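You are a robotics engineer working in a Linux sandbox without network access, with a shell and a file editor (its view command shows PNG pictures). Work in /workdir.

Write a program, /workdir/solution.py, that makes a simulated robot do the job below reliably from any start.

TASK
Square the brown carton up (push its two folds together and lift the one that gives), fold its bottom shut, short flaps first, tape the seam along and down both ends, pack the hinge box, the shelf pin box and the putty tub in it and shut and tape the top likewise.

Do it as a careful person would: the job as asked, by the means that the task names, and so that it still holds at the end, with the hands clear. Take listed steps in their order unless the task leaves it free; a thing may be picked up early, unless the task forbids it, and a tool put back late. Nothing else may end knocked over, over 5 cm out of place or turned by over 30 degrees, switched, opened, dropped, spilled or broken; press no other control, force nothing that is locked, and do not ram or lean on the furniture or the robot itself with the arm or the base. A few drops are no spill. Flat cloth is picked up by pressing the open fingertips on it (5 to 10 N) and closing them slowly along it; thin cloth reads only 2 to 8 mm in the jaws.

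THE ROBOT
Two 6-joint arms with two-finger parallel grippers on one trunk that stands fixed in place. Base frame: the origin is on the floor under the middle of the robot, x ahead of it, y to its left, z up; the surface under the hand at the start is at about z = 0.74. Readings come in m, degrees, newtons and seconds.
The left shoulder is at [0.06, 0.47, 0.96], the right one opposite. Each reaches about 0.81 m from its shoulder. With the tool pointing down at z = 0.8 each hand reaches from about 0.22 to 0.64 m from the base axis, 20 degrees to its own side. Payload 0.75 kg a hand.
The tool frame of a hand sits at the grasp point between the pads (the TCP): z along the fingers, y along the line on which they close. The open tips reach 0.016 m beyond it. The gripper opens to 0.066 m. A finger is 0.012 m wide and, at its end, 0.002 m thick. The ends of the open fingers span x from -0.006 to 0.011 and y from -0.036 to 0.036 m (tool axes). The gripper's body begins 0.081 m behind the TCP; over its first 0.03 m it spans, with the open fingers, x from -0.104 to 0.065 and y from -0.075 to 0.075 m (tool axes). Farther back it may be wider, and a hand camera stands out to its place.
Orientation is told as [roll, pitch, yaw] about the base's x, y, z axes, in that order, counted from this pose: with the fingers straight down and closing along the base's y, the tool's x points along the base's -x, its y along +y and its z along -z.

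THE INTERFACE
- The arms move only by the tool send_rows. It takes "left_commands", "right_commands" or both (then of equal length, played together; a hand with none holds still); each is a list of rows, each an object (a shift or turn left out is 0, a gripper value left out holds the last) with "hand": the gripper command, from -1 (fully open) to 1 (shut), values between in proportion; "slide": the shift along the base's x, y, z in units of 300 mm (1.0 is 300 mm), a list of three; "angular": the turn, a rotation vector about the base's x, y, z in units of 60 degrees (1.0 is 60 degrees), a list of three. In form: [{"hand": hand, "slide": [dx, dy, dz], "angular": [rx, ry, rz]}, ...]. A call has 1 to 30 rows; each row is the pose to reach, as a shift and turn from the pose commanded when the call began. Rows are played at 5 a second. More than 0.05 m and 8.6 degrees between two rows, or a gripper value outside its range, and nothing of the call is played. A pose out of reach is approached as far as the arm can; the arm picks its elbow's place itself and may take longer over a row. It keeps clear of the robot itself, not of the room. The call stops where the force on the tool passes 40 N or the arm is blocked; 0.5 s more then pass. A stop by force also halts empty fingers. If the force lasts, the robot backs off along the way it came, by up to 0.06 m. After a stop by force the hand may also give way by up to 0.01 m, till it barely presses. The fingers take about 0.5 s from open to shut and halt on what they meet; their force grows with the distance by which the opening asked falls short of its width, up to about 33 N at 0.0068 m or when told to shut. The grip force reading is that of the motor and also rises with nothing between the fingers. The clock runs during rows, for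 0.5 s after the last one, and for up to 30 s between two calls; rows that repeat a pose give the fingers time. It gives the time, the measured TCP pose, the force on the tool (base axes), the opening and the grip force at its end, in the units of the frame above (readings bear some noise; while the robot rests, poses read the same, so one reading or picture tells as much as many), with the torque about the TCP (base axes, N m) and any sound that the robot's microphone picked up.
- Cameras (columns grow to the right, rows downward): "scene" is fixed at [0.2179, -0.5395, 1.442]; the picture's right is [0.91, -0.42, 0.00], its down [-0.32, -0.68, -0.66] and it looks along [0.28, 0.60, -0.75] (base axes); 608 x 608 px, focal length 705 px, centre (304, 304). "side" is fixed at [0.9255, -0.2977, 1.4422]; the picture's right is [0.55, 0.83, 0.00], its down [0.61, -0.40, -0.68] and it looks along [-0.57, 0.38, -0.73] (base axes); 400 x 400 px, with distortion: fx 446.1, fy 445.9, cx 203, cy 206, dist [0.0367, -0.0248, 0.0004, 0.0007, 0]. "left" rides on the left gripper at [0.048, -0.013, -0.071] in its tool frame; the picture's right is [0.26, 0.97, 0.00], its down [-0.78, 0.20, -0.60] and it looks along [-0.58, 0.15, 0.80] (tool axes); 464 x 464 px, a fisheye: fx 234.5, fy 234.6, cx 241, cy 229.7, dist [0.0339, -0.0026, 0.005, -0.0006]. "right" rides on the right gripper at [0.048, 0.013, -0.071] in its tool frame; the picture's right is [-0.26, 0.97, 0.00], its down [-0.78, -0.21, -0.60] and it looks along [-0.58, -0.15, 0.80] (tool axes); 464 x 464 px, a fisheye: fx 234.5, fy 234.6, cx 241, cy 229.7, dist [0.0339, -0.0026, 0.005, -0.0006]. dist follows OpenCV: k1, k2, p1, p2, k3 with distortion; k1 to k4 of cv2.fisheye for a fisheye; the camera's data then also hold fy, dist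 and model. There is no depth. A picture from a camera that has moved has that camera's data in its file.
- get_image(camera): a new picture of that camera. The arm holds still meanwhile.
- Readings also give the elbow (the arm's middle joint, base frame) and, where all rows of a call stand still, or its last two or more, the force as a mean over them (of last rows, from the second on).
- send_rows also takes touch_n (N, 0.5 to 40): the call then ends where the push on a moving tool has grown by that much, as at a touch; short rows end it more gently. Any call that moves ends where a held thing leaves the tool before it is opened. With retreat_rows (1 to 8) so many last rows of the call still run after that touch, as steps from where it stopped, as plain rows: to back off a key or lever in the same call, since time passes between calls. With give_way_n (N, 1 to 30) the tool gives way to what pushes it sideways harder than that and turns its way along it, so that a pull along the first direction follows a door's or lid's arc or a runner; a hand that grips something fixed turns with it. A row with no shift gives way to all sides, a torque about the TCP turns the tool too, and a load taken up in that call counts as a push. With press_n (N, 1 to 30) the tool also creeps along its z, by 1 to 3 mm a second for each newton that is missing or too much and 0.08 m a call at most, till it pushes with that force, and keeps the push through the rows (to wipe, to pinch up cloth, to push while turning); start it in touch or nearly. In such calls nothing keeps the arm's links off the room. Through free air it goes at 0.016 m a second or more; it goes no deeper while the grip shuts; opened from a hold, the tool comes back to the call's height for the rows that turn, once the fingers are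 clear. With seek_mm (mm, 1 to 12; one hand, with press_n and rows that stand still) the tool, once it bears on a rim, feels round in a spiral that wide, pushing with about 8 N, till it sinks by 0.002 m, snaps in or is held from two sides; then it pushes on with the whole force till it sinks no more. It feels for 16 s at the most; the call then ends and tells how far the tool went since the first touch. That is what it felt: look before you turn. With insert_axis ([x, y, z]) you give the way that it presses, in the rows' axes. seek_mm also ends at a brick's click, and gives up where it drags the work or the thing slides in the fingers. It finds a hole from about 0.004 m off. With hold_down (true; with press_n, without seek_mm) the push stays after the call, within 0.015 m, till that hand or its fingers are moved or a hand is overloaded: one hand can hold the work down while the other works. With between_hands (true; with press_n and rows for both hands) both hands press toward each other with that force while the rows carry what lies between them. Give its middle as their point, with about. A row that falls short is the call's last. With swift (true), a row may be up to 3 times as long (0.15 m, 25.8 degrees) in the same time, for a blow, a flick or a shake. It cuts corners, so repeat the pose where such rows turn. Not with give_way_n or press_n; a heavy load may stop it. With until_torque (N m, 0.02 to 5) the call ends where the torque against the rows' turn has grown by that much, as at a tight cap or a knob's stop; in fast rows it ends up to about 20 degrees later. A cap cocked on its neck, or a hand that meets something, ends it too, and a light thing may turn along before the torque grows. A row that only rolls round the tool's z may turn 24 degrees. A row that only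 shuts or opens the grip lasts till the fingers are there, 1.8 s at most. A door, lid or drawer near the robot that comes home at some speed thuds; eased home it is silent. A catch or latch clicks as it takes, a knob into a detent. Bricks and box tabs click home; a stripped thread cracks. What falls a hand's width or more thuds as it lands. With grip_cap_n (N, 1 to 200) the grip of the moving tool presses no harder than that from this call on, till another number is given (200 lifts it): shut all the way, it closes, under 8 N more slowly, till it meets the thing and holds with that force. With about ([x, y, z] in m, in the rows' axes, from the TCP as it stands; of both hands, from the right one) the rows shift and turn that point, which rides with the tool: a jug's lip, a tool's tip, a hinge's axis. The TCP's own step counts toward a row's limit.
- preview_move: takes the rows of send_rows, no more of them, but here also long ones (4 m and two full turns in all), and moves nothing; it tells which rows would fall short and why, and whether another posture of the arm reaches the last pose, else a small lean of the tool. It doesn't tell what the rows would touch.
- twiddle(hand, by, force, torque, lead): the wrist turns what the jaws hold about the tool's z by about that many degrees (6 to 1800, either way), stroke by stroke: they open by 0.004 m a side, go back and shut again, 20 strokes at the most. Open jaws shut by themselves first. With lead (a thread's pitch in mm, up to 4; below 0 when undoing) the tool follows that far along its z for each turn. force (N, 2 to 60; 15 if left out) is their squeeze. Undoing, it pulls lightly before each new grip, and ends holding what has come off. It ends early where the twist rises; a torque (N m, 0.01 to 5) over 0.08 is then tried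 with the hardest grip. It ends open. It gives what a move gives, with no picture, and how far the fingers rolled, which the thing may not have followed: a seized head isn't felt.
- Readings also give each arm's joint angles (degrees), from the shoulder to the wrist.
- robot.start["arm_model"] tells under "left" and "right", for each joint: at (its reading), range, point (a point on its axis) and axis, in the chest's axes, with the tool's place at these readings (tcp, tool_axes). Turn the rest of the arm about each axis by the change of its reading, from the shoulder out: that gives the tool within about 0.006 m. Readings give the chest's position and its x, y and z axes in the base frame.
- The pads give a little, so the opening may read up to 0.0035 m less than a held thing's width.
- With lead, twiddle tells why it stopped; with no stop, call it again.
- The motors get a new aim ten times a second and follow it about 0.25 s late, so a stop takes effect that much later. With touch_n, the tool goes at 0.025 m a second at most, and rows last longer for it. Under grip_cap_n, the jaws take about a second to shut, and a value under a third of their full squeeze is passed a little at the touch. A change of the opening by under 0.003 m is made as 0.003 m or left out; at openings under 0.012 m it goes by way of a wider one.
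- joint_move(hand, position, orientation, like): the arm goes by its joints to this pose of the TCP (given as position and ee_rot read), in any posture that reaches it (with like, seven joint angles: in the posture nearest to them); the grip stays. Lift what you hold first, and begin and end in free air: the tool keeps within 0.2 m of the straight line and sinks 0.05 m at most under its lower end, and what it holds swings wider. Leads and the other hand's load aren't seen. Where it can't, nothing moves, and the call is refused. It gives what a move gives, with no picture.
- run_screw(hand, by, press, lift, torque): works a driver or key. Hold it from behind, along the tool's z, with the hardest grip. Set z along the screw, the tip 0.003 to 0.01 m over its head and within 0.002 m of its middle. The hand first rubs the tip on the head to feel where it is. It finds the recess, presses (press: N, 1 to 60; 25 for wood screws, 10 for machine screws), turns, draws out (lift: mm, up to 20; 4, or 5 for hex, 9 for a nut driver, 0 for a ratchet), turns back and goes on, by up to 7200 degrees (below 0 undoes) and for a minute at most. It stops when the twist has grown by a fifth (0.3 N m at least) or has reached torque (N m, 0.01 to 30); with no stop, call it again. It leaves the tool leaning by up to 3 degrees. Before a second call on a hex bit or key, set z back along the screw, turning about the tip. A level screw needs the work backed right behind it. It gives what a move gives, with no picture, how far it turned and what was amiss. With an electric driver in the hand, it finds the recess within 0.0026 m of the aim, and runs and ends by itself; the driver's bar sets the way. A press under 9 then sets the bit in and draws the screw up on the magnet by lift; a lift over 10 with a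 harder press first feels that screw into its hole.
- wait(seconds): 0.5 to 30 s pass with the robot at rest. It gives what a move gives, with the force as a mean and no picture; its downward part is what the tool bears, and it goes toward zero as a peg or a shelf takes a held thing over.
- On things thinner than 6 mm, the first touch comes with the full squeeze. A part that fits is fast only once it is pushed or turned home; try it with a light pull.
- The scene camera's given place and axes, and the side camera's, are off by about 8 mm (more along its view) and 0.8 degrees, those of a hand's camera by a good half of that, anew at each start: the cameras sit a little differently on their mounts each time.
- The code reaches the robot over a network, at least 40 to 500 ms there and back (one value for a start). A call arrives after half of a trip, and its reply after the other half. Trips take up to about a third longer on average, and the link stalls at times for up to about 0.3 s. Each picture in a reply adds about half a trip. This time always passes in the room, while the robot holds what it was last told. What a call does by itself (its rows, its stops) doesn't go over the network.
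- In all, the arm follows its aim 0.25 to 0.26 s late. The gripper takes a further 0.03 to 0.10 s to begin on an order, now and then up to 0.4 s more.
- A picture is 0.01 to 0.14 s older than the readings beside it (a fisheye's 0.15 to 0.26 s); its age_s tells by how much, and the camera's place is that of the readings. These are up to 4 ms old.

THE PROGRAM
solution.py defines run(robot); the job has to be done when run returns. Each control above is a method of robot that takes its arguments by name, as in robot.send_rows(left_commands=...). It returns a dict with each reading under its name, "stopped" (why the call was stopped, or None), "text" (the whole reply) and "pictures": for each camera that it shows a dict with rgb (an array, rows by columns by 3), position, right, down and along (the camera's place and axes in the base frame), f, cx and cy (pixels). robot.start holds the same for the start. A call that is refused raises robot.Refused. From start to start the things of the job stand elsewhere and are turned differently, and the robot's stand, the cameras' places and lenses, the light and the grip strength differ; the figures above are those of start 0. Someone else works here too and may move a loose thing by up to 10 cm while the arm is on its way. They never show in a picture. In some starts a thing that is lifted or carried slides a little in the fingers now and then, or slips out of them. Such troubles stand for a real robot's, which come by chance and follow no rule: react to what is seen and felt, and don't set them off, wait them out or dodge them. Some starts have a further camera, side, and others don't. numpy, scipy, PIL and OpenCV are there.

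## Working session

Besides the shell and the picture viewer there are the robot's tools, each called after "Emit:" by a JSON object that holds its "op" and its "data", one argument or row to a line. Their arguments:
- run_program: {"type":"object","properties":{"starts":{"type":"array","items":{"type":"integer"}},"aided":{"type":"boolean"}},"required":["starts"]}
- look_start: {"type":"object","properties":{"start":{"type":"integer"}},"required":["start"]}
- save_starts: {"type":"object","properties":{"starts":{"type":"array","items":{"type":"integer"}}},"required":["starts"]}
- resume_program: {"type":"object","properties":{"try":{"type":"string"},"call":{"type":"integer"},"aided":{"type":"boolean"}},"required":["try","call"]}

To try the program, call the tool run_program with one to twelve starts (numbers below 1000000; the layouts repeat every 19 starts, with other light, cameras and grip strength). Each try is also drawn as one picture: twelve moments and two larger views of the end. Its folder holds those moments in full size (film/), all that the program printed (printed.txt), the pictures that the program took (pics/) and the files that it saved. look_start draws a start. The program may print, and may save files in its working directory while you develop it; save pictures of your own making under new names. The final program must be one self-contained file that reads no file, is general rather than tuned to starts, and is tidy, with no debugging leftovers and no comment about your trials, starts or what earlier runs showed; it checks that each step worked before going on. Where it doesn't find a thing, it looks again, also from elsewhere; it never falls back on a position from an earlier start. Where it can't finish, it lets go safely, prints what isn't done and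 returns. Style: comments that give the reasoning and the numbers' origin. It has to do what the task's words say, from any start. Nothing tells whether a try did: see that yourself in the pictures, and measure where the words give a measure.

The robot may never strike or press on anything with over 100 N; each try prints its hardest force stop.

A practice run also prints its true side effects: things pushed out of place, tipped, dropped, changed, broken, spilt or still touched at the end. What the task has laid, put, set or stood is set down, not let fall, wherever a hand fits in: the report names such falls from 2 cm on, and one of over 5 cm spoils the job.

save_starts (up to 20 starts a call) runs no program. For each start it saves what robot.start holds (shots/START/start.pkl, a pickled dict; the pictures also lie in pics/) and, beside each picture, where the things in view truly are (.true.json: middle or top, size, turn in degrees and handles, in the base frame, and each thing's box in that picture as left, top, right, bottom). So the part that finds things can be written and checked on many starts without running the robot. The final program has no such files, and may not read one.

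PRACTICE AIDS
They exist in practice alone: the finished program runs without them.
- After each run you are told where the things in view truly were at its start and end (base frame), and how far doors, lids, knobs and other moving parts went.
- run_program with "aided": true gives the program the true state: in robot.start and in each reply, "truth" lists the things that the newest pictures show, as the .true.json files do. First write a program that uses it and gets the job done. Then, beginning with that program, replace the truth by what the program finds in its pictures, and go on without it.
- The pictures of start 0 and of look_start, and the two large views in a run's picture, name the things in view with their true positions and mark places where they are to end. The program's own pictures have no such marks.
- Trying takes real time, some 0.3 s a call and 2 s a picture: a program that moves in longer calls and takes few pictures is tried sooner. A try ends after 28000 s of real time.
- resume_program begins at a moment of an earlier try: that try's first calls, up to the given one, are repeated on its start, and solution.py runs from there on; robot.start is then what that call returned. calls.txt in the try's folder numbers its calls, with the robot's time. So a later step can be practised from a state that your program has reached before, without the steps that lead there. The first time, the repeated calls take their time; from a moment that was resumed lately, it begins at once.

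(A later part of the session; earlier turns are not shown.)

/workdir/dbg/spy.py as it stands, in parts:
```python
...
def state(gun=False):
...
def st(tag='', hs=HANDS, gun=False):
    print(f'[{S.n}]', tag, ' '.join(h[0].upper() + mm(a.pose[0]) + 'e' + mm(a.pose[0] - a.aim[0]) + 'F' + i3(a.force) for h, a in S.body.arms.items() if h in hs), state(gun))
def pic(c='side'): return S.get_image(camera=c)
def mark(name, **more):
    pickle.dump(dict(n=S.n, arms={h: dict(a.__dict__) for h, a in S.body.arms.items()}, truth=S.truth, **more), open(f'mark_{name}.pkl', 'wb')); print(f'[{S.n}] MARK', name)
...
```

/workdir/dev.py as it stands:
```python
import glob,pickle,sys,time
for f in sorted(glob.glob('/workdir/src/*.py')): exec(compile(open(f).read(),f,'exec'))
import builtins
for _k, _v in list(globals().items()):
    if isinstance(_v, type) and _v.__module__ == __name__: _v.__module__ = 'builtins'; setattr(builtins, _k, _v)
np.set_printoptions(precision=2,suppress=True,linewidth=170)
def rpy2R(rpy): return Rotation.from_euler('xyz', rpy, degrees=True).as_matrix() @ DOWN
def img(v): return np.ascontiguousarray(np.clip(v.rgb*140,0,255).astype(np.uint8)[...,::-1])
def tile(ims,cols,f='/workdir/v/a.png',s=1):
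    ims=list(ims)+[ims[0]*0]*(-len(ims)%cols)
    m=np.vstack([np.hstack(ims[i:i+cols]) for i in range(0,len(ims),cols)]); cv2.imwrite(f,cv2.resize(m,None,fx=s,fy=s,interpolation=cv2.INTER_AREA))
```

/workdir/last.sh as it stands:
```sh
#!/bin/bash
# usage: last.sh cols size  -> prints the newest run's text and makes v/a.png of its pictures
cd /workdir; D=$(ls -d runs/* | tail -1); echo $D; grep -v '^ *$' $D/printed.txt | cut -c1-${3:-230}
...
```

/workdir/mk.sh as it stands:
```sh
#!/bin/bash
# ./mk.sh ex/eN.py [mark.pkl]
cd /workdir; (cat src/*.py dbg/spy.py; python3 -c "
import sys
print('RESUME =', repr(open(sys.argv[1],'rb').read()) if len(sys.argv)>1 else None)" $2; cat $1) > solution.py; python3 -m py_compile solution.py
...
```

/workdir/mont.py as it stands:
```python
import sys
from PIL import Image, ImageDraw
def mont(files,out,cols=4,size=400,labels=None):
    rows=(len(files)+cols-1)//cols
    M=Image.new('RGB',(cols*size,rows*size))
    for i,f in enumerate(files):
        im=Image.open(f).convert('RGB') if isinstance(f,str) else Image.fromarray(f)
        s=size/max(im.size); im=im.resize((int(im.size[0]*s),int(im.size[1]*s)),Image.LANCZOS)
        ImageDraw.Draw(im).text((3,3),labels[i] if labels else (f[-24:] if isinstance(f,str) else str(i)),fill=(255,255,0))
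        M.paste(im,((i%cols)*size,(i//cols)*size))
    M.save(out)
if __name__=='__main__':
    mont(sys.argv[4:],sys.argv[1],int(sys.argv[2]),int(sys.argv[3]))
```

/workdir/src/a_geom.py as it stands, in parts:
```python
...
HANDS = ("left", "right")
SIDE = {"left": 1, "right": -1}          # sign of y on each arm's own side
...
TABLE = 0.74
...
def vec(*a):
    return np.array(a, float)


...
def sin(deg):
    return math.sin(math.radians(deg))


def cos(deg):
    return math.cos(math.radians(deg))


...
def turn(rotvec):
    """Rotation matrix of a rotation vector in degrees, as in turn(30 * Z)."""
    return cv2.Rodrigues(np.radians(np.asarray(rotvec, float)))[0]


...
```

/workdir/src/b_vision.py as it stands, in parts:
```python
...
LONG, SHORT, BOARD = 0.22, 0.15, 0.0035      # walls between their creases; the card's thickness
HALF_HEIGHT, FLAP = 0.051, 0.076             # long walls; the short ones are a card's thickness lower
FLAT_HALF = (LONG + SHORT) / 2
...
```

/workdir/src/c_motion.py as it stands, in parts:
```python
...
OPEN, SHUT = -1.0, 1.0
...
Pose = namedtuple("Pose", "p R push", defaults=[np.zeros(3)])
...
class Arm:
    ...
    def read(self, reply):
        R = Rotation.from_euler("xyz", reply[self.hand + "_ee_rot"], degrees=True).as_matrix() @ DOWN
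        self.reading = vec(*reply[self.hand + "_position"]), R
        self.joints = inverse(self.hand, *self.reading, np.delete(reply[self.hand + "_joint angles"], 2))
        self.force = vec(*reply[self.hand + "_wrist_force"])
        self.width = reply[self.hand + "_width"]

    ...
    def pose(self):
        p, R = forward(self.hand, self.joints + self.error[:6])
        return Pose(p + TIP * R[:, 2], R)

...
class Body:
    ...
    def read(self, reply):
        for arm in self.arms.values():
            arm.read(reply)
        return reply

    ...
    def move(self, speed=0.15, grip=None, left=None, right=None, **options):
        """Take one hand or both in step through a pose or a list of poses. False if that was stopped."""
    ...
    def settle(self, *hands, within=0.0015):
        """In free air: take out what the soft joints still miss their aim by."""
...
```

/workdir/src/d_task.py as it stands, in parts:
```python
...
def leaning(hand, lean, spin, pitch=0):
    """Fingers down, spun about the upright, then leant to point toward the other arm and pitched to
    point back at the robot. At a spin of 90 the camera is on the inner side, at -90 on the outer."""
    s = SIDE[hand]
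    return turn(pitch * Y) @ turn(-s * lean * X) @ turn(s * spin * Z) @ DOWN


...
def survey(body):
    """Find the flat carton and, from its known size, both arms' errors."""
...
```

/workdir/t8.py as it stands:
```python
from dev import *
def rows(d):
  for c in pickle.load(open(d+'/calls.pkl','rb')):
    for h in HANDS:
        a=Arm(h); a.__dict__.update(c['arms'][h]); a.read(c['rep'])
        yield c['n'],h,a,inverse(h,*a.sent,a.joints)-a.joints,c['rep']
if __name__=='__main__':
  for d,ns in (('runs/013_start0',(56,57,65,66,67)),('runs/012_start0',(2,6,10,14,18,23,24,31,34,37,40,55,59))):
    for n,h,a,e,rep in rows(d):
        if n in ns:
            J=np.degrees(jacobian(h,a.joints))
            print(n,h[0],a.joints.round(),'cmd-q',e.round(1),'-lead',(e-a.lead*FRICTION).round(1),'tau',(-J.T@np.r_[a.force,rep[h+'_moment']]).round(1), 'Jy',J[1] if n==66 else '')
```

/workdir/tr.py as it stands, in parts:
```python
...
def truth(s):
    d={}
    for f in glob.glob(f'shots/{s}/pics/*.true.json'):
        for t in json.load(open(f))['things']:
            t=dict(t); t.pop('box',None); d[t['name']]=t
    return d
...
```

```bash
cd /workdir
cat > ex/f4.py <<'E'
def W():
    t=S.truth['back wall']; return round(180-t['now'],1)
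def main(b):
    flat=M['flat']; A=M['A']
    c=vec(flat[0],flat[1],0); Rz=turn(flat[2]*Z); dy=dz=0
    def P(h,y,z,t=17,f=0,fz=0):
        R=Rz@leaning(h,t,90); return Pose(c+Rz@vec(0,y,z)-0.009*R[:,0],R,Rz@vec(0,-SIDE[h]*f,fz))
    def L(th,f,fz=0,up=0): return P('left',A+.22+.15*cos(th)+dy,.7435+.15*sin(th)+dz+up,17,f,fz)
    b.move(left=L(60,3),right=P('right',A-.003,.746,17,3)); A=-.04
    b.move(left=L(60,3),right=P('right',A-.003,.746,28,3),speed=.06); st(); now=60
    for peak,hold in ((115,20),(125,5),(125,20),(133,5),(133,20)):
        b.move(left=[L(t,2,-2 if not dy else -10) for t in np.linspace(now,88,4)],right=[P('right',A-.003,.749,38,1)]*4,speed=.04)
        b.move(left=L(90,2,-12)); b.move(right=[P('right',A-.06,.83,38),P('right',A-.2,.88,50)])
        b.move(left=[L(t,1,-10 if t<115 else -5) for t in np.linspace(90,peak,8)],speed=.06); st((peak,hold),('left',))
        if W()<100: break
        if hold: S.wait(seconds=hold)
        b.move(left=[L(t,0,0,max(0,100-t)*.0005) for t in np.linspace(peak,60,12)],speed=.06); a=W(); S.wait(seconds=20); print('rest',a,W(),state())
        if W()>87: break
        A=S.truth['brown carton']['centre'][1]-.11-flat[1]+.003; now=W(); dy=-.015; dz=.0065
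        b.move(left=[L(now,0,0,.02)]*2,right=[P('right',A-.06,.83,38),P('right',A-.004,.749,38)])
    b.move(left=P('left',A+.3,.95)); st(); pic(); mark('b')
E
./mk.sh ex/f4.py runs/015_start0/mark_a.pkl
```

```text
call 38
```

Emit:
{"op": "resume_program", "data": {
  "try": "015_start0",
  "call": 38,
  "aided": true
}}

```text
start 0: the program ran to its end; ended at 270 s after 35 calls; force stops 0; side effects: none; picture: runs/019_start0/film.png
truly, at the start (base frame, m): brown carton middle [0.38, -0.095, 0.742], turned 90.0 degrees; hinge box middle [0.45, 0.378, 0.77], turned -94.0 degrees; brown carton inside top [0.425, -0.095, 0.818], turned 90.0 degrees; shelf pin box middle [0.36, 0.38, 0.767], turned -86.0 degrees; putty tub middle [0.275, 0.381, 0.772], turned -91.0 degrees; brown carton front top flap middle [0.291, -0.095, 0.742], turned to 0.0 degrees (shut 90.0, open 0.0); brown carton back top flap middle [0.291, 0.055, 0.751], turned to 0.0 degrees (shut 90.0, open 0.0); brown carton left top flap middle [0.295, -0.13, 0.748], turned to 0.0 degrees (shut 90.0, open 0.0); brown carton back wall middle [0.38, 0.055, 0.751], turned to 178.0 degrees (shut 90.0, open 0.0); brown carton left wall middle [0.38, -0.13, 0.748], turned to 2.0 degrees (shut 90.0, open 0.0); returns board middle [0.365, 0.379, 0.746], turned -91.0 degrees; brown carton right top flap middle [0.295, 0.09, 0.744], turned to -0.0 degrees (shut 90.0, open 0.0); brown carton left bottom flap middle [0.465, -0.13, 0.748], turned to 0.0 degrees (shut 90.0, open 0.0); brown carton front bottom flap middle [0.469, -0.095, 0.742], turned to 0.0 degrees (shut 90.0, open 0.0); brown carton back bottom flap middle [0.469, 0.055, 0.751], turned to 0.0 degrees (shut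 90.0, open 0.0); red tape gun middle [0.384, -0.331, 0.769], turned 11.0 degrees
truly, at the end (base frame, m): brown carton middle [0.39, 0.066, 0.742], turned 89.0 degrees; hinge box middle [0.45, 0.378, 0.77], turned -94.0 degrees; shelf pin box middle [0.36, 0.38, 0.767], turned -86.0 degrees; putty tub middle [0.275, 0.381, 0.772], turned -91.0 degrees; red tape gun middle [0.384, -0.331, 0.769], turned 11.0 degrees; brown carton right wall middle [0.393, 0.176, 0.819], turned to 91.9 degrees (shut 90.0, open 0.0); brown carton right top flap middle [0.308, 0.178, 0.819], turned to 0.0 degrees (shut 90.0, open 0.0); brown carton right bottom flap middle [0.478, 0.174, 0.819], turned to 0.0 degrees (shut 90.0, open 0.0); brown carton back wall middle [0.39, 0.061, 0.895], turned to 88.1 degrees (shut 90.0, open 0.0); brown carton back top flap middle [0.301, 0.063, 0.895], turned to 0.0 degrees (shut 90.0, open 0.0); brown carton left wall middle [0.387, -0.048, 0.819], turned to 91.9 degrees (shut 90.0, open 0.0); brown carton back bottom flap middle [0.479, 0.059, 0.895], turned to 0.0 degrees (shut 90.0, open 0.0); brown carton left top flap middle [0.303, -0.046, 0.819], turned to -0.0 degrees (shut 90.0, open 0.0); returns board middle [0.365, 0.379, 0.746], turned -91.0 degrees; brown carton left bottom flap middle [0.472, -0.05, 0.819], turned to -0.0 degrees (shut 90.0, open 0.0); brown carton front top flap middle [0.301, 0.069, 0.742], turned to 0.0 degrees (shut 90.0, open 0.0)
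truly, parts that move: brown carton front top flap turns from 90 (shut) to 0 (open) degrees: 0 at the start, 0 to 0 on the way, 0 at the end; brown carton back top flap turns from 90 (shut) to 0 (open) degrees: 0 at the start, 0 to 0 on the way, 0 at the end; brown carton left top flap turns from 90 (shut) to 0 (open) degrees: 0 at the start, 0 to 0 on the way, -0 at the end; brown carton back wall turns from 90 (shut) to 0 (open) degrees: 178 at the start, 45 to 178 on the way, 88.1 at the end; brown carton left wall turns from 90 (shut) to 0 (open) degrees: 2 at the start, 2 to 135 on the way, 91.9 at the end; brown carton right top flap turns from 90 (shut) to 0 (open) degrees: -0 at the start, -0 to -0 on the way, 0 at the end; brown carton left bottom flap turns from 90 (shut) to 0 (open) degrees: 0 at the start, 0 to 0 on the way, -0 at the end; brown carton front bottom flap turns from 90 (shut) to 0 (open) degrees: 0 at the start, 0 to 0 on the way, 0 at the end
```

```bash
cd /workdir && ./last.sh 3 400 230 3 | tail -26
```

```text
runs/019_start0
[40]  L(375 242 873)e(0 -5 2)F(5 -1 -1) R(374 -67 744)e(-2 1 2)F(-3 -4 2) W=62 carton(383 50 744) y90.0 t1
[44] (115, 20) L(376 105 880)e(1 -3 3)F(-1 1 7) W=115 carton(383 47 742) y90.0 t0
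rest 66.5 66.5 W=66 carton(383 48 742) y90.0 t0
[52] (125, 5) L(372 65 871)e(-3 -4 0)F(-2 2 4) W=125 carton(383 50 742) y90.0 t0
rest 78.1 78.1 W=78 carton(384 50 742) y90.0 t0
[60] (125, 20) L(370 65 872)e(-5 -5 1)F(-4 1 6) W=125 carton(384 54 742) y90.0 t0
rest 79.5 79.5 W=80 carton(386 58 742) y89.0 t0
[68] (133, 5) L(371 61 854)e(-4 -2 -3)F(-6 5 4) W=135 carton(388 65 742) y89.0 t0
rest 91.9 91.9 W=92 carton(390 66 742) y89.0 t0
[72]  L(374 260 948)e(-1 0 0)F(-0 0 -4) R(373 -255 876)e(-2 -0 3)F(1 0 -1) W=92 carton(390 66 742) y89.0 t0
[73] MARK b
```

```bash
cd /workdir
cat >> src/d_task.py <<'E'
# ---------------------------------------------------------------- squaring up
class Folds:
    """Poses of the shut fingertips on the two folds of the carton while it lies on a long wall."""

    def __init__(self, right_fold, yaw):
        self.origin, self.R = vec(*right_fold[:2], TABLE + BOARD), turn(yaw * Z)

    def corner(self, hand, y, z, lean, squeeze=0, down=0):
        """The tips' leading corner, 9 mm off the tool's axis, at y, z from the right fold's crease."""
        R = self.R @ leaning(hand, lean, 90)
        return Pose(self.origin + self.R @ vec(0, y, z) - 0.009 * R[:, 0], R,
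                    self.R @ vec(0, -SIDE[hand] * squeeze, -down))

    def lifter(self, angle, squeeze=0, down=0, y=0, z=0):
        return self.corner("left", LONG + SHORT * cos(angle) + y, SHORT * sin(angle) + z, 17, squeeze, down)

    def anvil(self, angle, squeeze=0, y=0, z=0):
        """Leans back as the wall rises, since the camera stands out 34 degrees from the fingers."""
        lean = np.interp(angle, (55, 88), (17, 38))
        return self.corner("right", y - 0.003 * sin(angle), z + 0.011 * sin(lean) - 0.002, lean, squeeze)


def square_up(body, flat):
    across = turn(flat[2] * Z) @ Y
    folds = Folds(vec(*flat[:2], 0) - FLAT_HALF * across, flat[2])
    start = folds.origin
    body.move(grip=SHUT, left=folds.lifter(2, y=0.04, z=0.06), right=folds.corner("right", -0.012, 0.07, 8))
    body.move(0.06, left=folds.lifter(2, y=0.04, z=0.003), right=folds.corner("right", -0.012, 0.003, 8))
    body.settle(*HANDS)
    body.move(right=folds.corner("right", -0.008, 0, 8))
    folds.origin = start + 0.025 * across
    body.move(0.04, left=folds.lifter(2, y=0.004), right=folds.anvil(2))
    body.settle(*HANDS, within=0.001)
    forces = range(2, 27, 4)
    body.move(left=[folds.lifter(2, f) for f in forces], right=[folds.anvil(2, f) for f in forces])
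    arc = (5, 26), (8, 24), (14, 18), (25, 10), (35, 7), (45, 5), (58, 4)
    body.move(0.03, left=[folds.lifter(*a) for a in arc], right=[folds.anvil(*a) for a in arc])
    st('popped')
    folds = Folds(vec(0.38, start[1] + 0.155), 0)
    body.move(0.06, left=folds.lifter(58, 4), right=folds.anvil(58, 4, z=0.002))
    body.move(0.04, left=[folds.lifter(a, 2, 2) for a in (73, 88)], right=[folds.anvil(a, 2) for a in (73, 88)])
    body.move(left=folds.lifter(90, 2, 12))
    body.move(right=[folds.corner("right", -0.06, 0.09, 38), folds.corner("right", -0.2, 0.16, 45)])
    body.move(0.06, left=[folds.lifter(a, 1, 10 if a < 115 else 5) for a in np.linspace(90, 132, 8)])
    st('bent')
    body.read(body.robot.wait(seconds=6))
    body.move(0.06, left=[folds.lifter(a, z=max(0, 100 - a) / 1000) for a in np.linspace(132, 65, 10)])
    st('square')


# ---------------------------------------------------------------- turning over
def clasp(hand, middle, yaw, half_width, roll, slope, squeeze=0):
    """Two open fingertips on the wall that faces this arm. At a roll of 0 the camera is underneath;
    a slope raises the wrist and needs a roll of 0 or 180, where the tips lie level."""
    frame = turn(yaw * Z)
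    R = frame @ turn(SIDE[hand] * slope * X) @ turn(roll * Y) @ leaning(hand, 90, -90)
    inward = -SIDE[hand] * frame @ Y
    return Pose(middle - (half_width + 0.0055 * sin(slope)) * inward - 0.0035 * R[:, 0], R, squeeze * inward)


def carry(body, stations, **options):
    return body.move(**{hand: [clasp(hand, *s) for s in stations] for hand in HANDS}, **options)


def stand_bottom_up(body, c, yaw):
    half = LONG / 2 + BOARD
    at = vec(*c, TABLE + BOARD + SHORT / 2) + turn(yaw * Z) @ vec(0.012, 0, 0)
    there = vec(0.38, 0, TABLE + FLAP + HALF_HEIGHT + 0.012)
    body.move(**{h: Pose(at + vec(0, SIDE[h] * 0.17, 0.12), leaning(h, 35, 0)) for h in HANDS}, grip=-0.4)
    carry(body, [(at + 0.05 * Z, yaw, half + 0.05, 0, 30), (at, yaw, half + 0.02, 0, 30)])
    carry(body, [(at, yaw, half, 0, 30), (at, yaw, half, 0, 30, 4), (at, yaw, half, 0, 30, 8)], speed=0.04)
    st('clasp')
    high = there + 0.04 * Z
    carry(body, [(at + 0.03 * Z, yaw, half, 0, 30, 8), (high, 0, half, 0, 0, 8)], speed=0.1)
    st('high')
    carry(body, [(high, 0, half, -90, 0, 8)])
    st('turned')
    carry(body, [(there, 0, half, -90, 0, 8)], speed=0.04)
    st('down')
    carry(body, [(there, 0, half, -90, 0, 4), (there, 0, half, -90, 0), (there + 0.01 * Z, 0, half + 0.04, -90, 0)], speed=0.04)
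    st('free')


E
cat > ex/f5.py <<'E'
def main(b):
    flat,views=survey(b); print(flat)
    square_up(b,flat); mark('sq')
    t=S.truth['brown carton']; stand_bottom_up(b,t['centre'][:2],t['yaw']-90); pic(); mark('up')
    b.move(**{h:Pose(vec(.38,SIDE[h]*.17,1.05),leaning(h,35,0)) for h in HANDS}); pic('left'); pic('right')
E
./mk.sh ex/f5.py
```

```text
(no output)
```

Emit:
{"op": "run_program", "data": {
  "starts": [0],
  "aided": true
}}

```text
start 0: the program ran to its end; ended at 110 s after 53 calls; force stops 1, the hardest at 60 N; side effects: none; picture: runs/020_start0/film.png
truly, at the start (base frame, m): brown carton middle [0.38, -0.095, 0.742], turned 90.0 degrees; hinge box middle [0.45, 0.378, 0.77], turned -94.0 degrees; brown carton inside top [0.425, -0.095, 0.818], turned 90.0 degrees; shelf pin box middle [0.36, 0.38, 0.767], turned -86.0 degrees; putty tub middle [0.275, 0.381, 0.772], turned -91.0 degrees; brown carton front top flap middle [0.291, -0.095, 0.742], turned to 0.0 degrees (shut 90.0, open 0.0); brown carton back top flap middle [0.291, 0.055, 0.751], turned to 0.0 degrees (shut 90.0, open 0.0); brown carton left top flap middle [0.295, -0.13, 0.748], turned to 0.0 degrees (shut 90.0, open 0.0); brown carton back wall middle [0.38, 0.055, 0.751], turned to 178.0 degrees (shut 90.0, open 0.0); brown carton left wall middle [0.38, -0.13, 0.748], turned to 2.0 degrees (shut 90.0, open 0.0); returns board middle [0.365, 0.379, 0.746], turned -91.0 degrees; brown carton right top flap middle [0.295, 0.09, 0.744], turned to -0.0 degrees (shut 90.0, open 0.0); brown carton left bottom flap middle [0.465, -0.13, 0.748], turned to 0.0 degrees (shut 90.0, open 0.0); brown carton front bottom flap middle [0.469, -0.095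, 0.742], turned to 0.0 degrees (shut 90.0, open 0.0); brown carton back bottom flap middle [0.469, 0.055, 0.751], turned to 0.0 degrees (shut 90.0, open 0.0); red tape gun middle [0.384, -0.331, 0.769], turned 11.0 degrees
truly, at the end (base frame, m): brown carton middle [0.359, 0.039, 0.742], turned 90.0 degrees; hinge box middle [0.45, 0.378, 0.77], turned -94.0 degrees; brown carton inside top [0.403, 0.039, 0.818], turned 90.0 degrees; shelf pin box middle [0.36, 0.38, 0.767], turned -86.0 degrees; putty tub middle [0.275, 0.381, 0.772], turned -91.0 degrees; brown carton back wall middle [0.359, 0.189, 0.751], turned to 178.0 degrees (shut 90.0, open 0.0); brown carton back bottom flap middle [0.448, 0.189, 0.751], turned to 0.0 degrees (shut 90.0, open 0.0); red tape gun middle [0.384, -0.331, 0.769], turned 11.0 degrees; brown carton back top flap middle [0.27, 0.189, 0.751], turned to 0.0 degrees (shut 90.0, open 0.0); brown carton front bottom flap middle [0.448, 0.039, 0.742], turned to 0.0 degrees (shut 90.0, open 0.0); brown carton left wall middle [0.359, 0.004, 0.748], turned to 2.0 degrees (shut 90.0, open 0.0); brown carton left bottom flap middle [0.444, 0.004, 0.748], turned to -0.0 degrees (shut 90.0, open 0.0); brown carton front top flap middle [0.27, 0.039, 0.742], turned to 0.1 degrees (shut 90.0, open 0.0); brown carton left top flap middle [0.274, 0.004, 0.748], turned to 0.0 degrees (shut 90.0, open 0.0); returns board middle [0.365, 0.379, 0.746], turned -91.0 degrees
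truly, parts that move: brown carton front top flap turns from 90 (shut) to 0 (open) degrees: 0 at the start, 0 to 0.1 on the way, 0.1 at the end; brown carton back top flap turns from 90 (shut) to 0 (open) degrees: 0 at the start, 0 to 0 on the way, 0 at the end; brown carton left top flap turns from 90 (shut) to 0 (open) degrees: 0 at the start, 0 to 0 on the way, 0 at the end; brown carton back wall turns from 90 (shut) to 0 (open) degrees: 178 at the start, 178 to 178 on the way, 178 at the end; brown carton left wall turns from 90 (shut) to 0 (open) degrees: 2 at the start, 2 to 2 on the way, 2 at the end; brown carton right top flap turns from 90 (shut) to 0 (open) degrees: -0 at the start, -0 to -0 on the way, -0 at the end; brown carton left bottom flap turns from 90 (shut) to 0 (open) degrees: 0 at the start, 0 to 0 on the way, -0 at the end; brown carton front bottom flap turns from 90 (shut) to 0 (open) degrees: 0 at the start, 0 to 0 on the way, 0 at the end
```

```bash
cd /workdir && ./last.sh 3 400 230 3 | tail -26
```

```text
runs/020_start0
[ 0.376 -0.017  0.121]
[34] popped L(370 124 869)e(-6 -7 1)F(-4 5 -1) R(358 -171 742)e(-18 17 -1)F(-0 7 3) W=2 carton(350 -34 742) y88.0 t0
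[35] STOP stopped in row 4 (right hand): the force on the tool passed its limit at 60 N (the readings are from after the stop); the commanded pose is now the measured one
[39] bent L(379 78 855)e(-1 -3 3)F(-4 5 0) R(378 -254 903)e(-2 -0 6)F(3 2 -2) W=2 carton(359 39 742) y90.0 t0
[41] square L(385 240 920)e(5 -5 8)F(5 -2 -0) R(378 -254 904)e(-2 -0 7)F(2 0 -2) W=2 carton(359 39 742) y90.0 t0
[41] MARK sq
[44] clasp L(366 138 831)e(-5 -15 9)F(-3 0 2) R(364 -62 830)e(-7 13 9)F(-2 -2 2) W=2 carton(359 39 742) y90.0 t0
[45] high L(373 98 931)e(-7 -15 9)F(-4 2 2) R(371 -101 928)e(-9 12 5)F(0 0 2) W=2 carton(359 39 742) y90.0 t0
[46] KEY left hand out of reach, approached as far as the arm can : row 6 (row 6: joint 6 at its end (1 is at the shoulder); short by 0.003 m and 4.0 degrees)
[46] KEY right hand out of reach, approached as far as the arm can : row 6 (row 6: joint 6 at its end (1 is at the shoulder); short by 0.003 m and 5.0 degrees)
[46] turned L(373 98 930)e(-4 -16 11)F(-2 0 2) R(371 -102 925)e(-5 11 6)F(-0 0 -0) W=2 carton(359 39 742) y90.0 t0
[47] KEY left hand out of reach, approached as far as the arm can : row 2 (row 2: joint 6 at its end (1 is at the shoulder); short by 0.009 m and 1.0 degrees)
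[47] KEY right hand out of reach, approached as far as the arm can : row 2 (row 2: joint 6 at its end (1 is at the shoulder); short by 0.01 m and 1.0 degrees)
[47] down L(374 97 925)e(-2 -17 46)F(-4 2 2) R(373 -100 925)e(-3 13 46)F(-4 -1 2) W=2 carton(359 39 742) y90.0 t0
[48] free L(386 148 934)e(10 -5 45)F(5 -2 -5) R(383 -152 930)e(7 1 41)F(4 1 -4) W=2 carton(359 39 742) y90.0 t0
[49] MARK up
```

View /workdir/v/a.png

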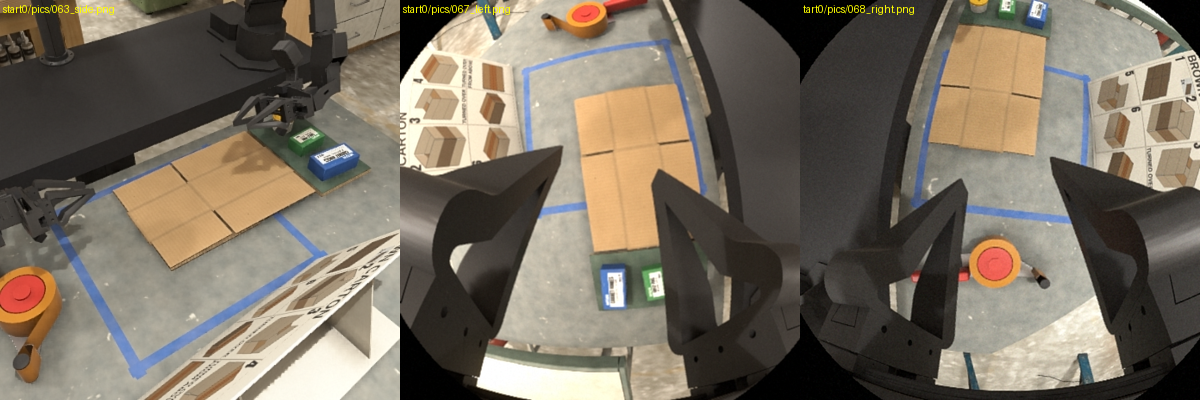

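```bash
cd /workdir && cat > lg.py <<'E'
from t8 import *
d=glob.glob(f'runs/{sys.argv[1]}*')[0]; a0,a1=int(sys.argv[2]),int(sys.argv[3]); o=''
f=lambda v,k=1000,p=0:'('+' '.join(f'{x*k:.{p}f}' for x in v)+')'
for n,h,a,e,rep in rows(d):
    if a0<=n<=a1:
        o+=f' {h[0]}{f(a.pose.p,1000,1)} e{f(a.pose.p-a.aim.p)} F{f(a.force,1)} q{f(a.joints,1)} w{a.width}'
        if h=='right': print(n,o,[f(t['centre']) for t in rep.get('truth') or [] if t['name']=='brown carton']); o=''
E
python3 lg.py 020 23 34; python3 lg.py 015 28 32; python3 lg.py 020 43 46
```

```text
23  l(375.7 215.6 750.7) e(1 -1 2) F(2 0 3) q(31 27 117 30 29 98) w0.0 r(375.2 -225.1 745.5) e(-1 -2 0) F(-0 -0 2) q(34 28 114 13 34 115) w0.0 ['(380 -95 742)']
24  l(375.1 218.0 748.0) e(-0 2 -1) F(0 -0 2) q(31 28 117 29 29 98) w0.0 r(377.9 -219.8 746.4) e(2 4 1) F(-4 -2 2) q(34 29 113 13 33 115) w0.0 ['(380 -95 742)']
25  l(375.3 215.5 748.7) e(0 -1 -0) F(2 -1 1) q(31 28 117 31 28 97) w0.0 r(374.8 -223.4 743.3) e(-1 -0 -2) F(2 0 0) q(34 29 114 12 33 115) w0.0 ['(380 -95 742)']
26  l(375.2 215.4 748.6) e(0 -1 -1) F(2 -1 0) q(31 28 117 31 28 97) w0.0 r(377.1 -223.1 744.8) e(1 0 -0) F(-4 -2 1) q(34 29 113 13 34 115) w0.0 ['(380 -95 742)']
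27  l(375.1 215.8 748.3) e(-0 -0 -1) F(-0 0 0) q(31 28 117 31 28 98) w0.0 r(377.7 -218.9 744.3) e(2 0 2) F(-4 -3 3) q(34 29 112 13 34 115) w0.0 ['(380 -95 742)']
28  l(377.1 204.5 746.6) e(2 -1 1) F(-2 1 2) q(33 29 115 29 28 100) w0.0 r(379.8 -185.0 745.7) e(4 1 4) F(-1 -0 2) q(34 30 112 29 30 101) w0.0 ['(381 -70 742)']
29  l(374.0 203.8 745.9) e(-1 -1 -0) F(2 -1 2) q(33 29 115 30 28 99) w0.0 r(380.2 -184.6 745.5) e(4 1 3) F(2 1 9) q(34 30 113 30 29 100) w0.0 ['(381 -70 742)']
30  l(372.9 204.4 744.9) e(-2 -1 -1) F(0 -1 2) q(33 29 115 30 28 99) w0.0 r(380.0 -184.7 745.4) e(4 1 3) F(5 2 10) q(34 30 113 30 29 101) w0.0 ['(381 -70 742)']
31  l(372.6 206.3 744.6) e(-3 1 -1) F(0 -0 1) q(33 29 115 30 29 100) w0.0 r(378.8 -185.5 745.4) e(3 1 3) F(4 2 12) q(34 30 113 29 29 102) w0.0 ['(380 -71 742)']
32  l(375.9 205.5 745.5) e(1 0 -1) F(-2 2 1) q(33 29 115 30 28 100) w0.0 r(378.7 -185.6 745.3) e(3 1 3) F(6 3 16) q(34 30 113 29 29 101) w0.0 ['(380 -71 742)']
33  l(377.4 197.8 748.1) e(2 -3 2) F(-6 27 3) q(33 29 114 29 28 100) w0.0 r(378.4 -185.4 745.4) e(2 1 3) F(3 -25 14) q(34 30 113 29 29 101) w0.0 ['(380 -71 742)']
34  l(369.6 123.8 869.1) e(-6 -7 1) F(-4 5 -1) q(42 20 100 17 48 124) w0.0 r(357.8 -171.1 741.6) e(-18 17 -1) F(-0 7 3) q(36 30 114 35 29 95) w0.0 ['(350 -34 742)']
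28  l(373.3 203.5 745.5) e(-1 1 -1) F(2 -1 -3) q(33 29 115 29 29 100) w0.0 r(375.2 -187.2 741.6) e(-0 1 0) F(1 1 6) q(34 30 113 30 29 100) w0.0 ['(382 -69 742)']
29  l(374.3 202.5 745.8) e(-0 -0 -0) F(3 -3 -2) q(33 29 115 30 28 100) w0.0 r(375.0 -187.6 741.7) e(-1 1 0) F(1 2 3) q(34 30 113 30 29 100) w0.0 ['(382 -69 742)']
30  l(376.3 197.0 748.4) e(2 -1 2) F(-2 26 0) q(34 29 114 29 29 101) w0.0 r(374.8 -187.7 741.4) e(-1 1 -0) F(-0 -23 5) q(34 30 113 30 29 101) w0.0 ['(383 -72 742)']
31  l(376.7 196.9 752.5) e(2 -1 -1) F(-2 24 -4) q(33 28 114 29 30 102) w0.0 r(374.7 -187.7 741.5) e(-1 1 -0) F(1 -24 4) q(34 30 113 30 29 101) w0.0 ['(383 -72 742)']
32  l(377.7 196.1 761.5) e(3 -1 -0) F(-1 22 -2) q(34 27 114 28 31 103) w0.0 r(374.6 -187.7 741.5) e(-1 1 -0) F(2 -21 3) q(34 30 113 30 29 100) w0.0 ['(383 -72 742)']
43  l(375.0 170.8 831.8) e(4 -3 10) F(-2 2 2) q(20 27 123 89 53 -143) w0.0464 r(371.4 -94.5 827.3) e(0 1 6) F(-2 -2 2) q(30 30 117 96 47 -140) w0.0464 ['(359 39 742)']
44  l(366.4 138.2 830.7) e(-5 -15 9) F(-3 0 2) q(25 28 122 92 51 -142) w0.0464 r(363.8 -62.2 830.1) e(-7 13 9) F(-2 -2 2) q(35 31 113 97 46 -137) w0.0464 ['(359 39 742)']
45  l(373.0 98.2 931.5) e(-7 -15 9) F(-4 2 2) q(26 30 119 110 76 -149) w0.0464 r(371.0 -101.3 927.7) e(-9 12 5) F(0 0 2) q(25 30 119 109 76 -151) w0.0464 ['(359 39 742)']
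46  l(372.6 97.7 930.2) e(-4 -16 11) F(-2 0 2) q(26 30 119 110 76 -175) w0.0464 r(371.3 -102.0 924.6) e(-5 11 6) F(-0 0 -0) q(25 30 120 110 76 -175) w0.0464 ['(359 39 742)']
```

```bash
cd /workdir && ls && cat mk.sh last.sh && cat dbg/spy.py
```

```text
__pycache__
camu.py
dbg
dev.py
ex
kin.py
last.sh
lg.py
lib0.py
mk.sh
mont.py
pics
runs
shots
solution.py
src
start0
t1.py
t2.py
t3.py
t4.py
t5.py
t6.py
t7.py
t8.py
tr.py
v
#!/bin/bash
# ./mk.sh ex/eN.py [mark.pkl]
cd /workdir; (cat src/*.py dbg/spy.py; python3 -c "
import sys
print('RESUME =', repr(open(sys.argv[1],'rb').read()) if len(sys.argv)>1 else None)" $2; cat $1) > solution.py; python3 -m py_compile solution.py
[ -n "$2" ] && python3 -c "from dev import *;print('call',pickle.load(open('$2','rb'))['n'])"; true
#!/bin/bash
# usage: last.sh cols size  -> prints the newest run's text and makes v/a.png of its pictures
cd /workdir; D=$(ls -d runs/* | tail -1); echo $D; grep -v '^ *$' $D/printed.txt | cut -c1-${3:-230}
F=$(ls $D/pics/*.png 2>/dev/null | grep -v "/000_" | tail -${4:-99}); [ -n "$F" ] && python3 mont.py v/a.png ${1:-4} ${2:-400} $F
# ---- development only
import pickle, time, builtins, traceback
for _k, _v in list(globals().items()):
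    if isinstance(_v, type) and _v.__module__ == __name__: _v.__module__ = 'builtins'; setattr(builtins, _k, _v)
np.set_printoptions(precision=3, suppress=True, linewidth=170)
class Spy:
    def __init__(s, robot):
        s.r = robot; s.start = robot.start; s.Refused = robot.Refused; s.n = 0; s.truth = {}; s.seen = set(); s.pics = []; s.calls = []; s.body = None; s.tag = ''
        s.note(robot.start)
    def note(s, rep):
        T = {t['name'].replace('brown carton ', ''): t for t in rep.get('truth') or []}
        if T: s.truth.update(T); s.seen = set(T)
    def __getattr__(s, name):
        def f(**kw):
            rep = getattr(s.r, name)(**kw); s.n += 1; s.note(rep)
            if rep.get('stopped') and 'touch_n' not in kw: print(f'[{s.n}] STOP', rep['stopped'])
            for k in rep:
                if k not in s.start and k not in ('taken', 'stops so far') and not k.startswith('stopped') and 'mean force' not in k and 'joints allow' not in k: print(f'[{s.n}] KEY', k, ':', rep[k])
            if name == 'get_image':
                c = kw['camera']; a = s.body.arms.get(c)
                s.pics.append(dict(n=s.n, tag=s.tag, cam=c, data=rep['pictures'][c], joints=a and a.joints, error=a and a.error, truth=dict(s.truth), seen=s.seen, width=a and a.width, poses={h: a.pose for h, a in s.body.arms.items()}))
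            elif 'left_position' in rep:
                s.last = rep
                s.calls.append(dict(n=s.n, rep={k: v for k, v in rep.items() if k not in ('pictures', 'text')}, arms={h: dict(a.__dict__) for h, a in s.body.arms.items()}))
            return rep
        return f
def mm(v): return '(' + ' '.join(f'{a * 1000:.0f}' for a in v) + ')'
def i3(v): return mm(np.array(v) / 1000)
def state(gun=False):
    T = {k: S.truth[k] for k in S.seen}; out = []
    for n, t in sorted(T.items(), key=lambda a: a[0].split()[::-1]):
        if 'flap' in n and abs(t['now']) > 1.5: out.append(''.join(w[0] for w in n.split()[:2]).upper() + f"={t['now']:.0f}")
    w = [t['now'] if n != 'back wall' else 180 - t['now'] for n, t in T.items() if 'wall' in n]
    if w: out.append(f'W={w[0]:.0f}')
    for n, t in sorted(T.items()):
        if 'now' not in t and n not in ('hinge box', 'shelf pin box', 'putty tub', 'returns board', 'carton leaflet', 'inside') and (gun or n != 'red tape gun') and 'goal' not in n:
            out.append(f"{n[-6:]}{mm(t.get('centre', ()))} y{t.get('yaw')} t{t.get('tilt')}")
    return ' '.join(out)
def st(tag='', hs=HANDS, gun=False):
    print(f'[{S.n}]', tag, ' '.join(h[0].upper() + mm(a.pose[0]) + 'e' + mm(a.pose[0] - a.aim[0]) + 'F' + i3(a.force) for h, a in S.body.arms.items() if h in hs), state(gun))
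def pic(c='side'): return S.get_image(camera=c)
def mark(name, **more):
    pickle.dump(dict(n=S.n, arms={h: dict(a.__dict__) for h, a in S.body.arms.items()}, truth=S.truth, **more), open(f'mark_{name}.pkl', 'wb')); print(f'[{S.n}] MARK', name)
def run(robot):
    global S, M
    S = Spy(robot); b = S.body = Body(S); M = None
    if RESUME:
        M = pickle.loads(RESUME); S.n = M['n']; S.truth = {**M['truth'], **S.truth}
        for h in HANDS: b.arms[h].__dict__.update(M['arms'][h])
        b.read(robot.start)
    try: main(b)
    except Exception: print(traceback.format_exc()[-900:])
    finally:
        pickle.dump(S.pics, open('pics.pkl', 'wb')); pickle.dump(S.calls, open('calls.pkl', 'wb')); print(' ' * 3000)
```

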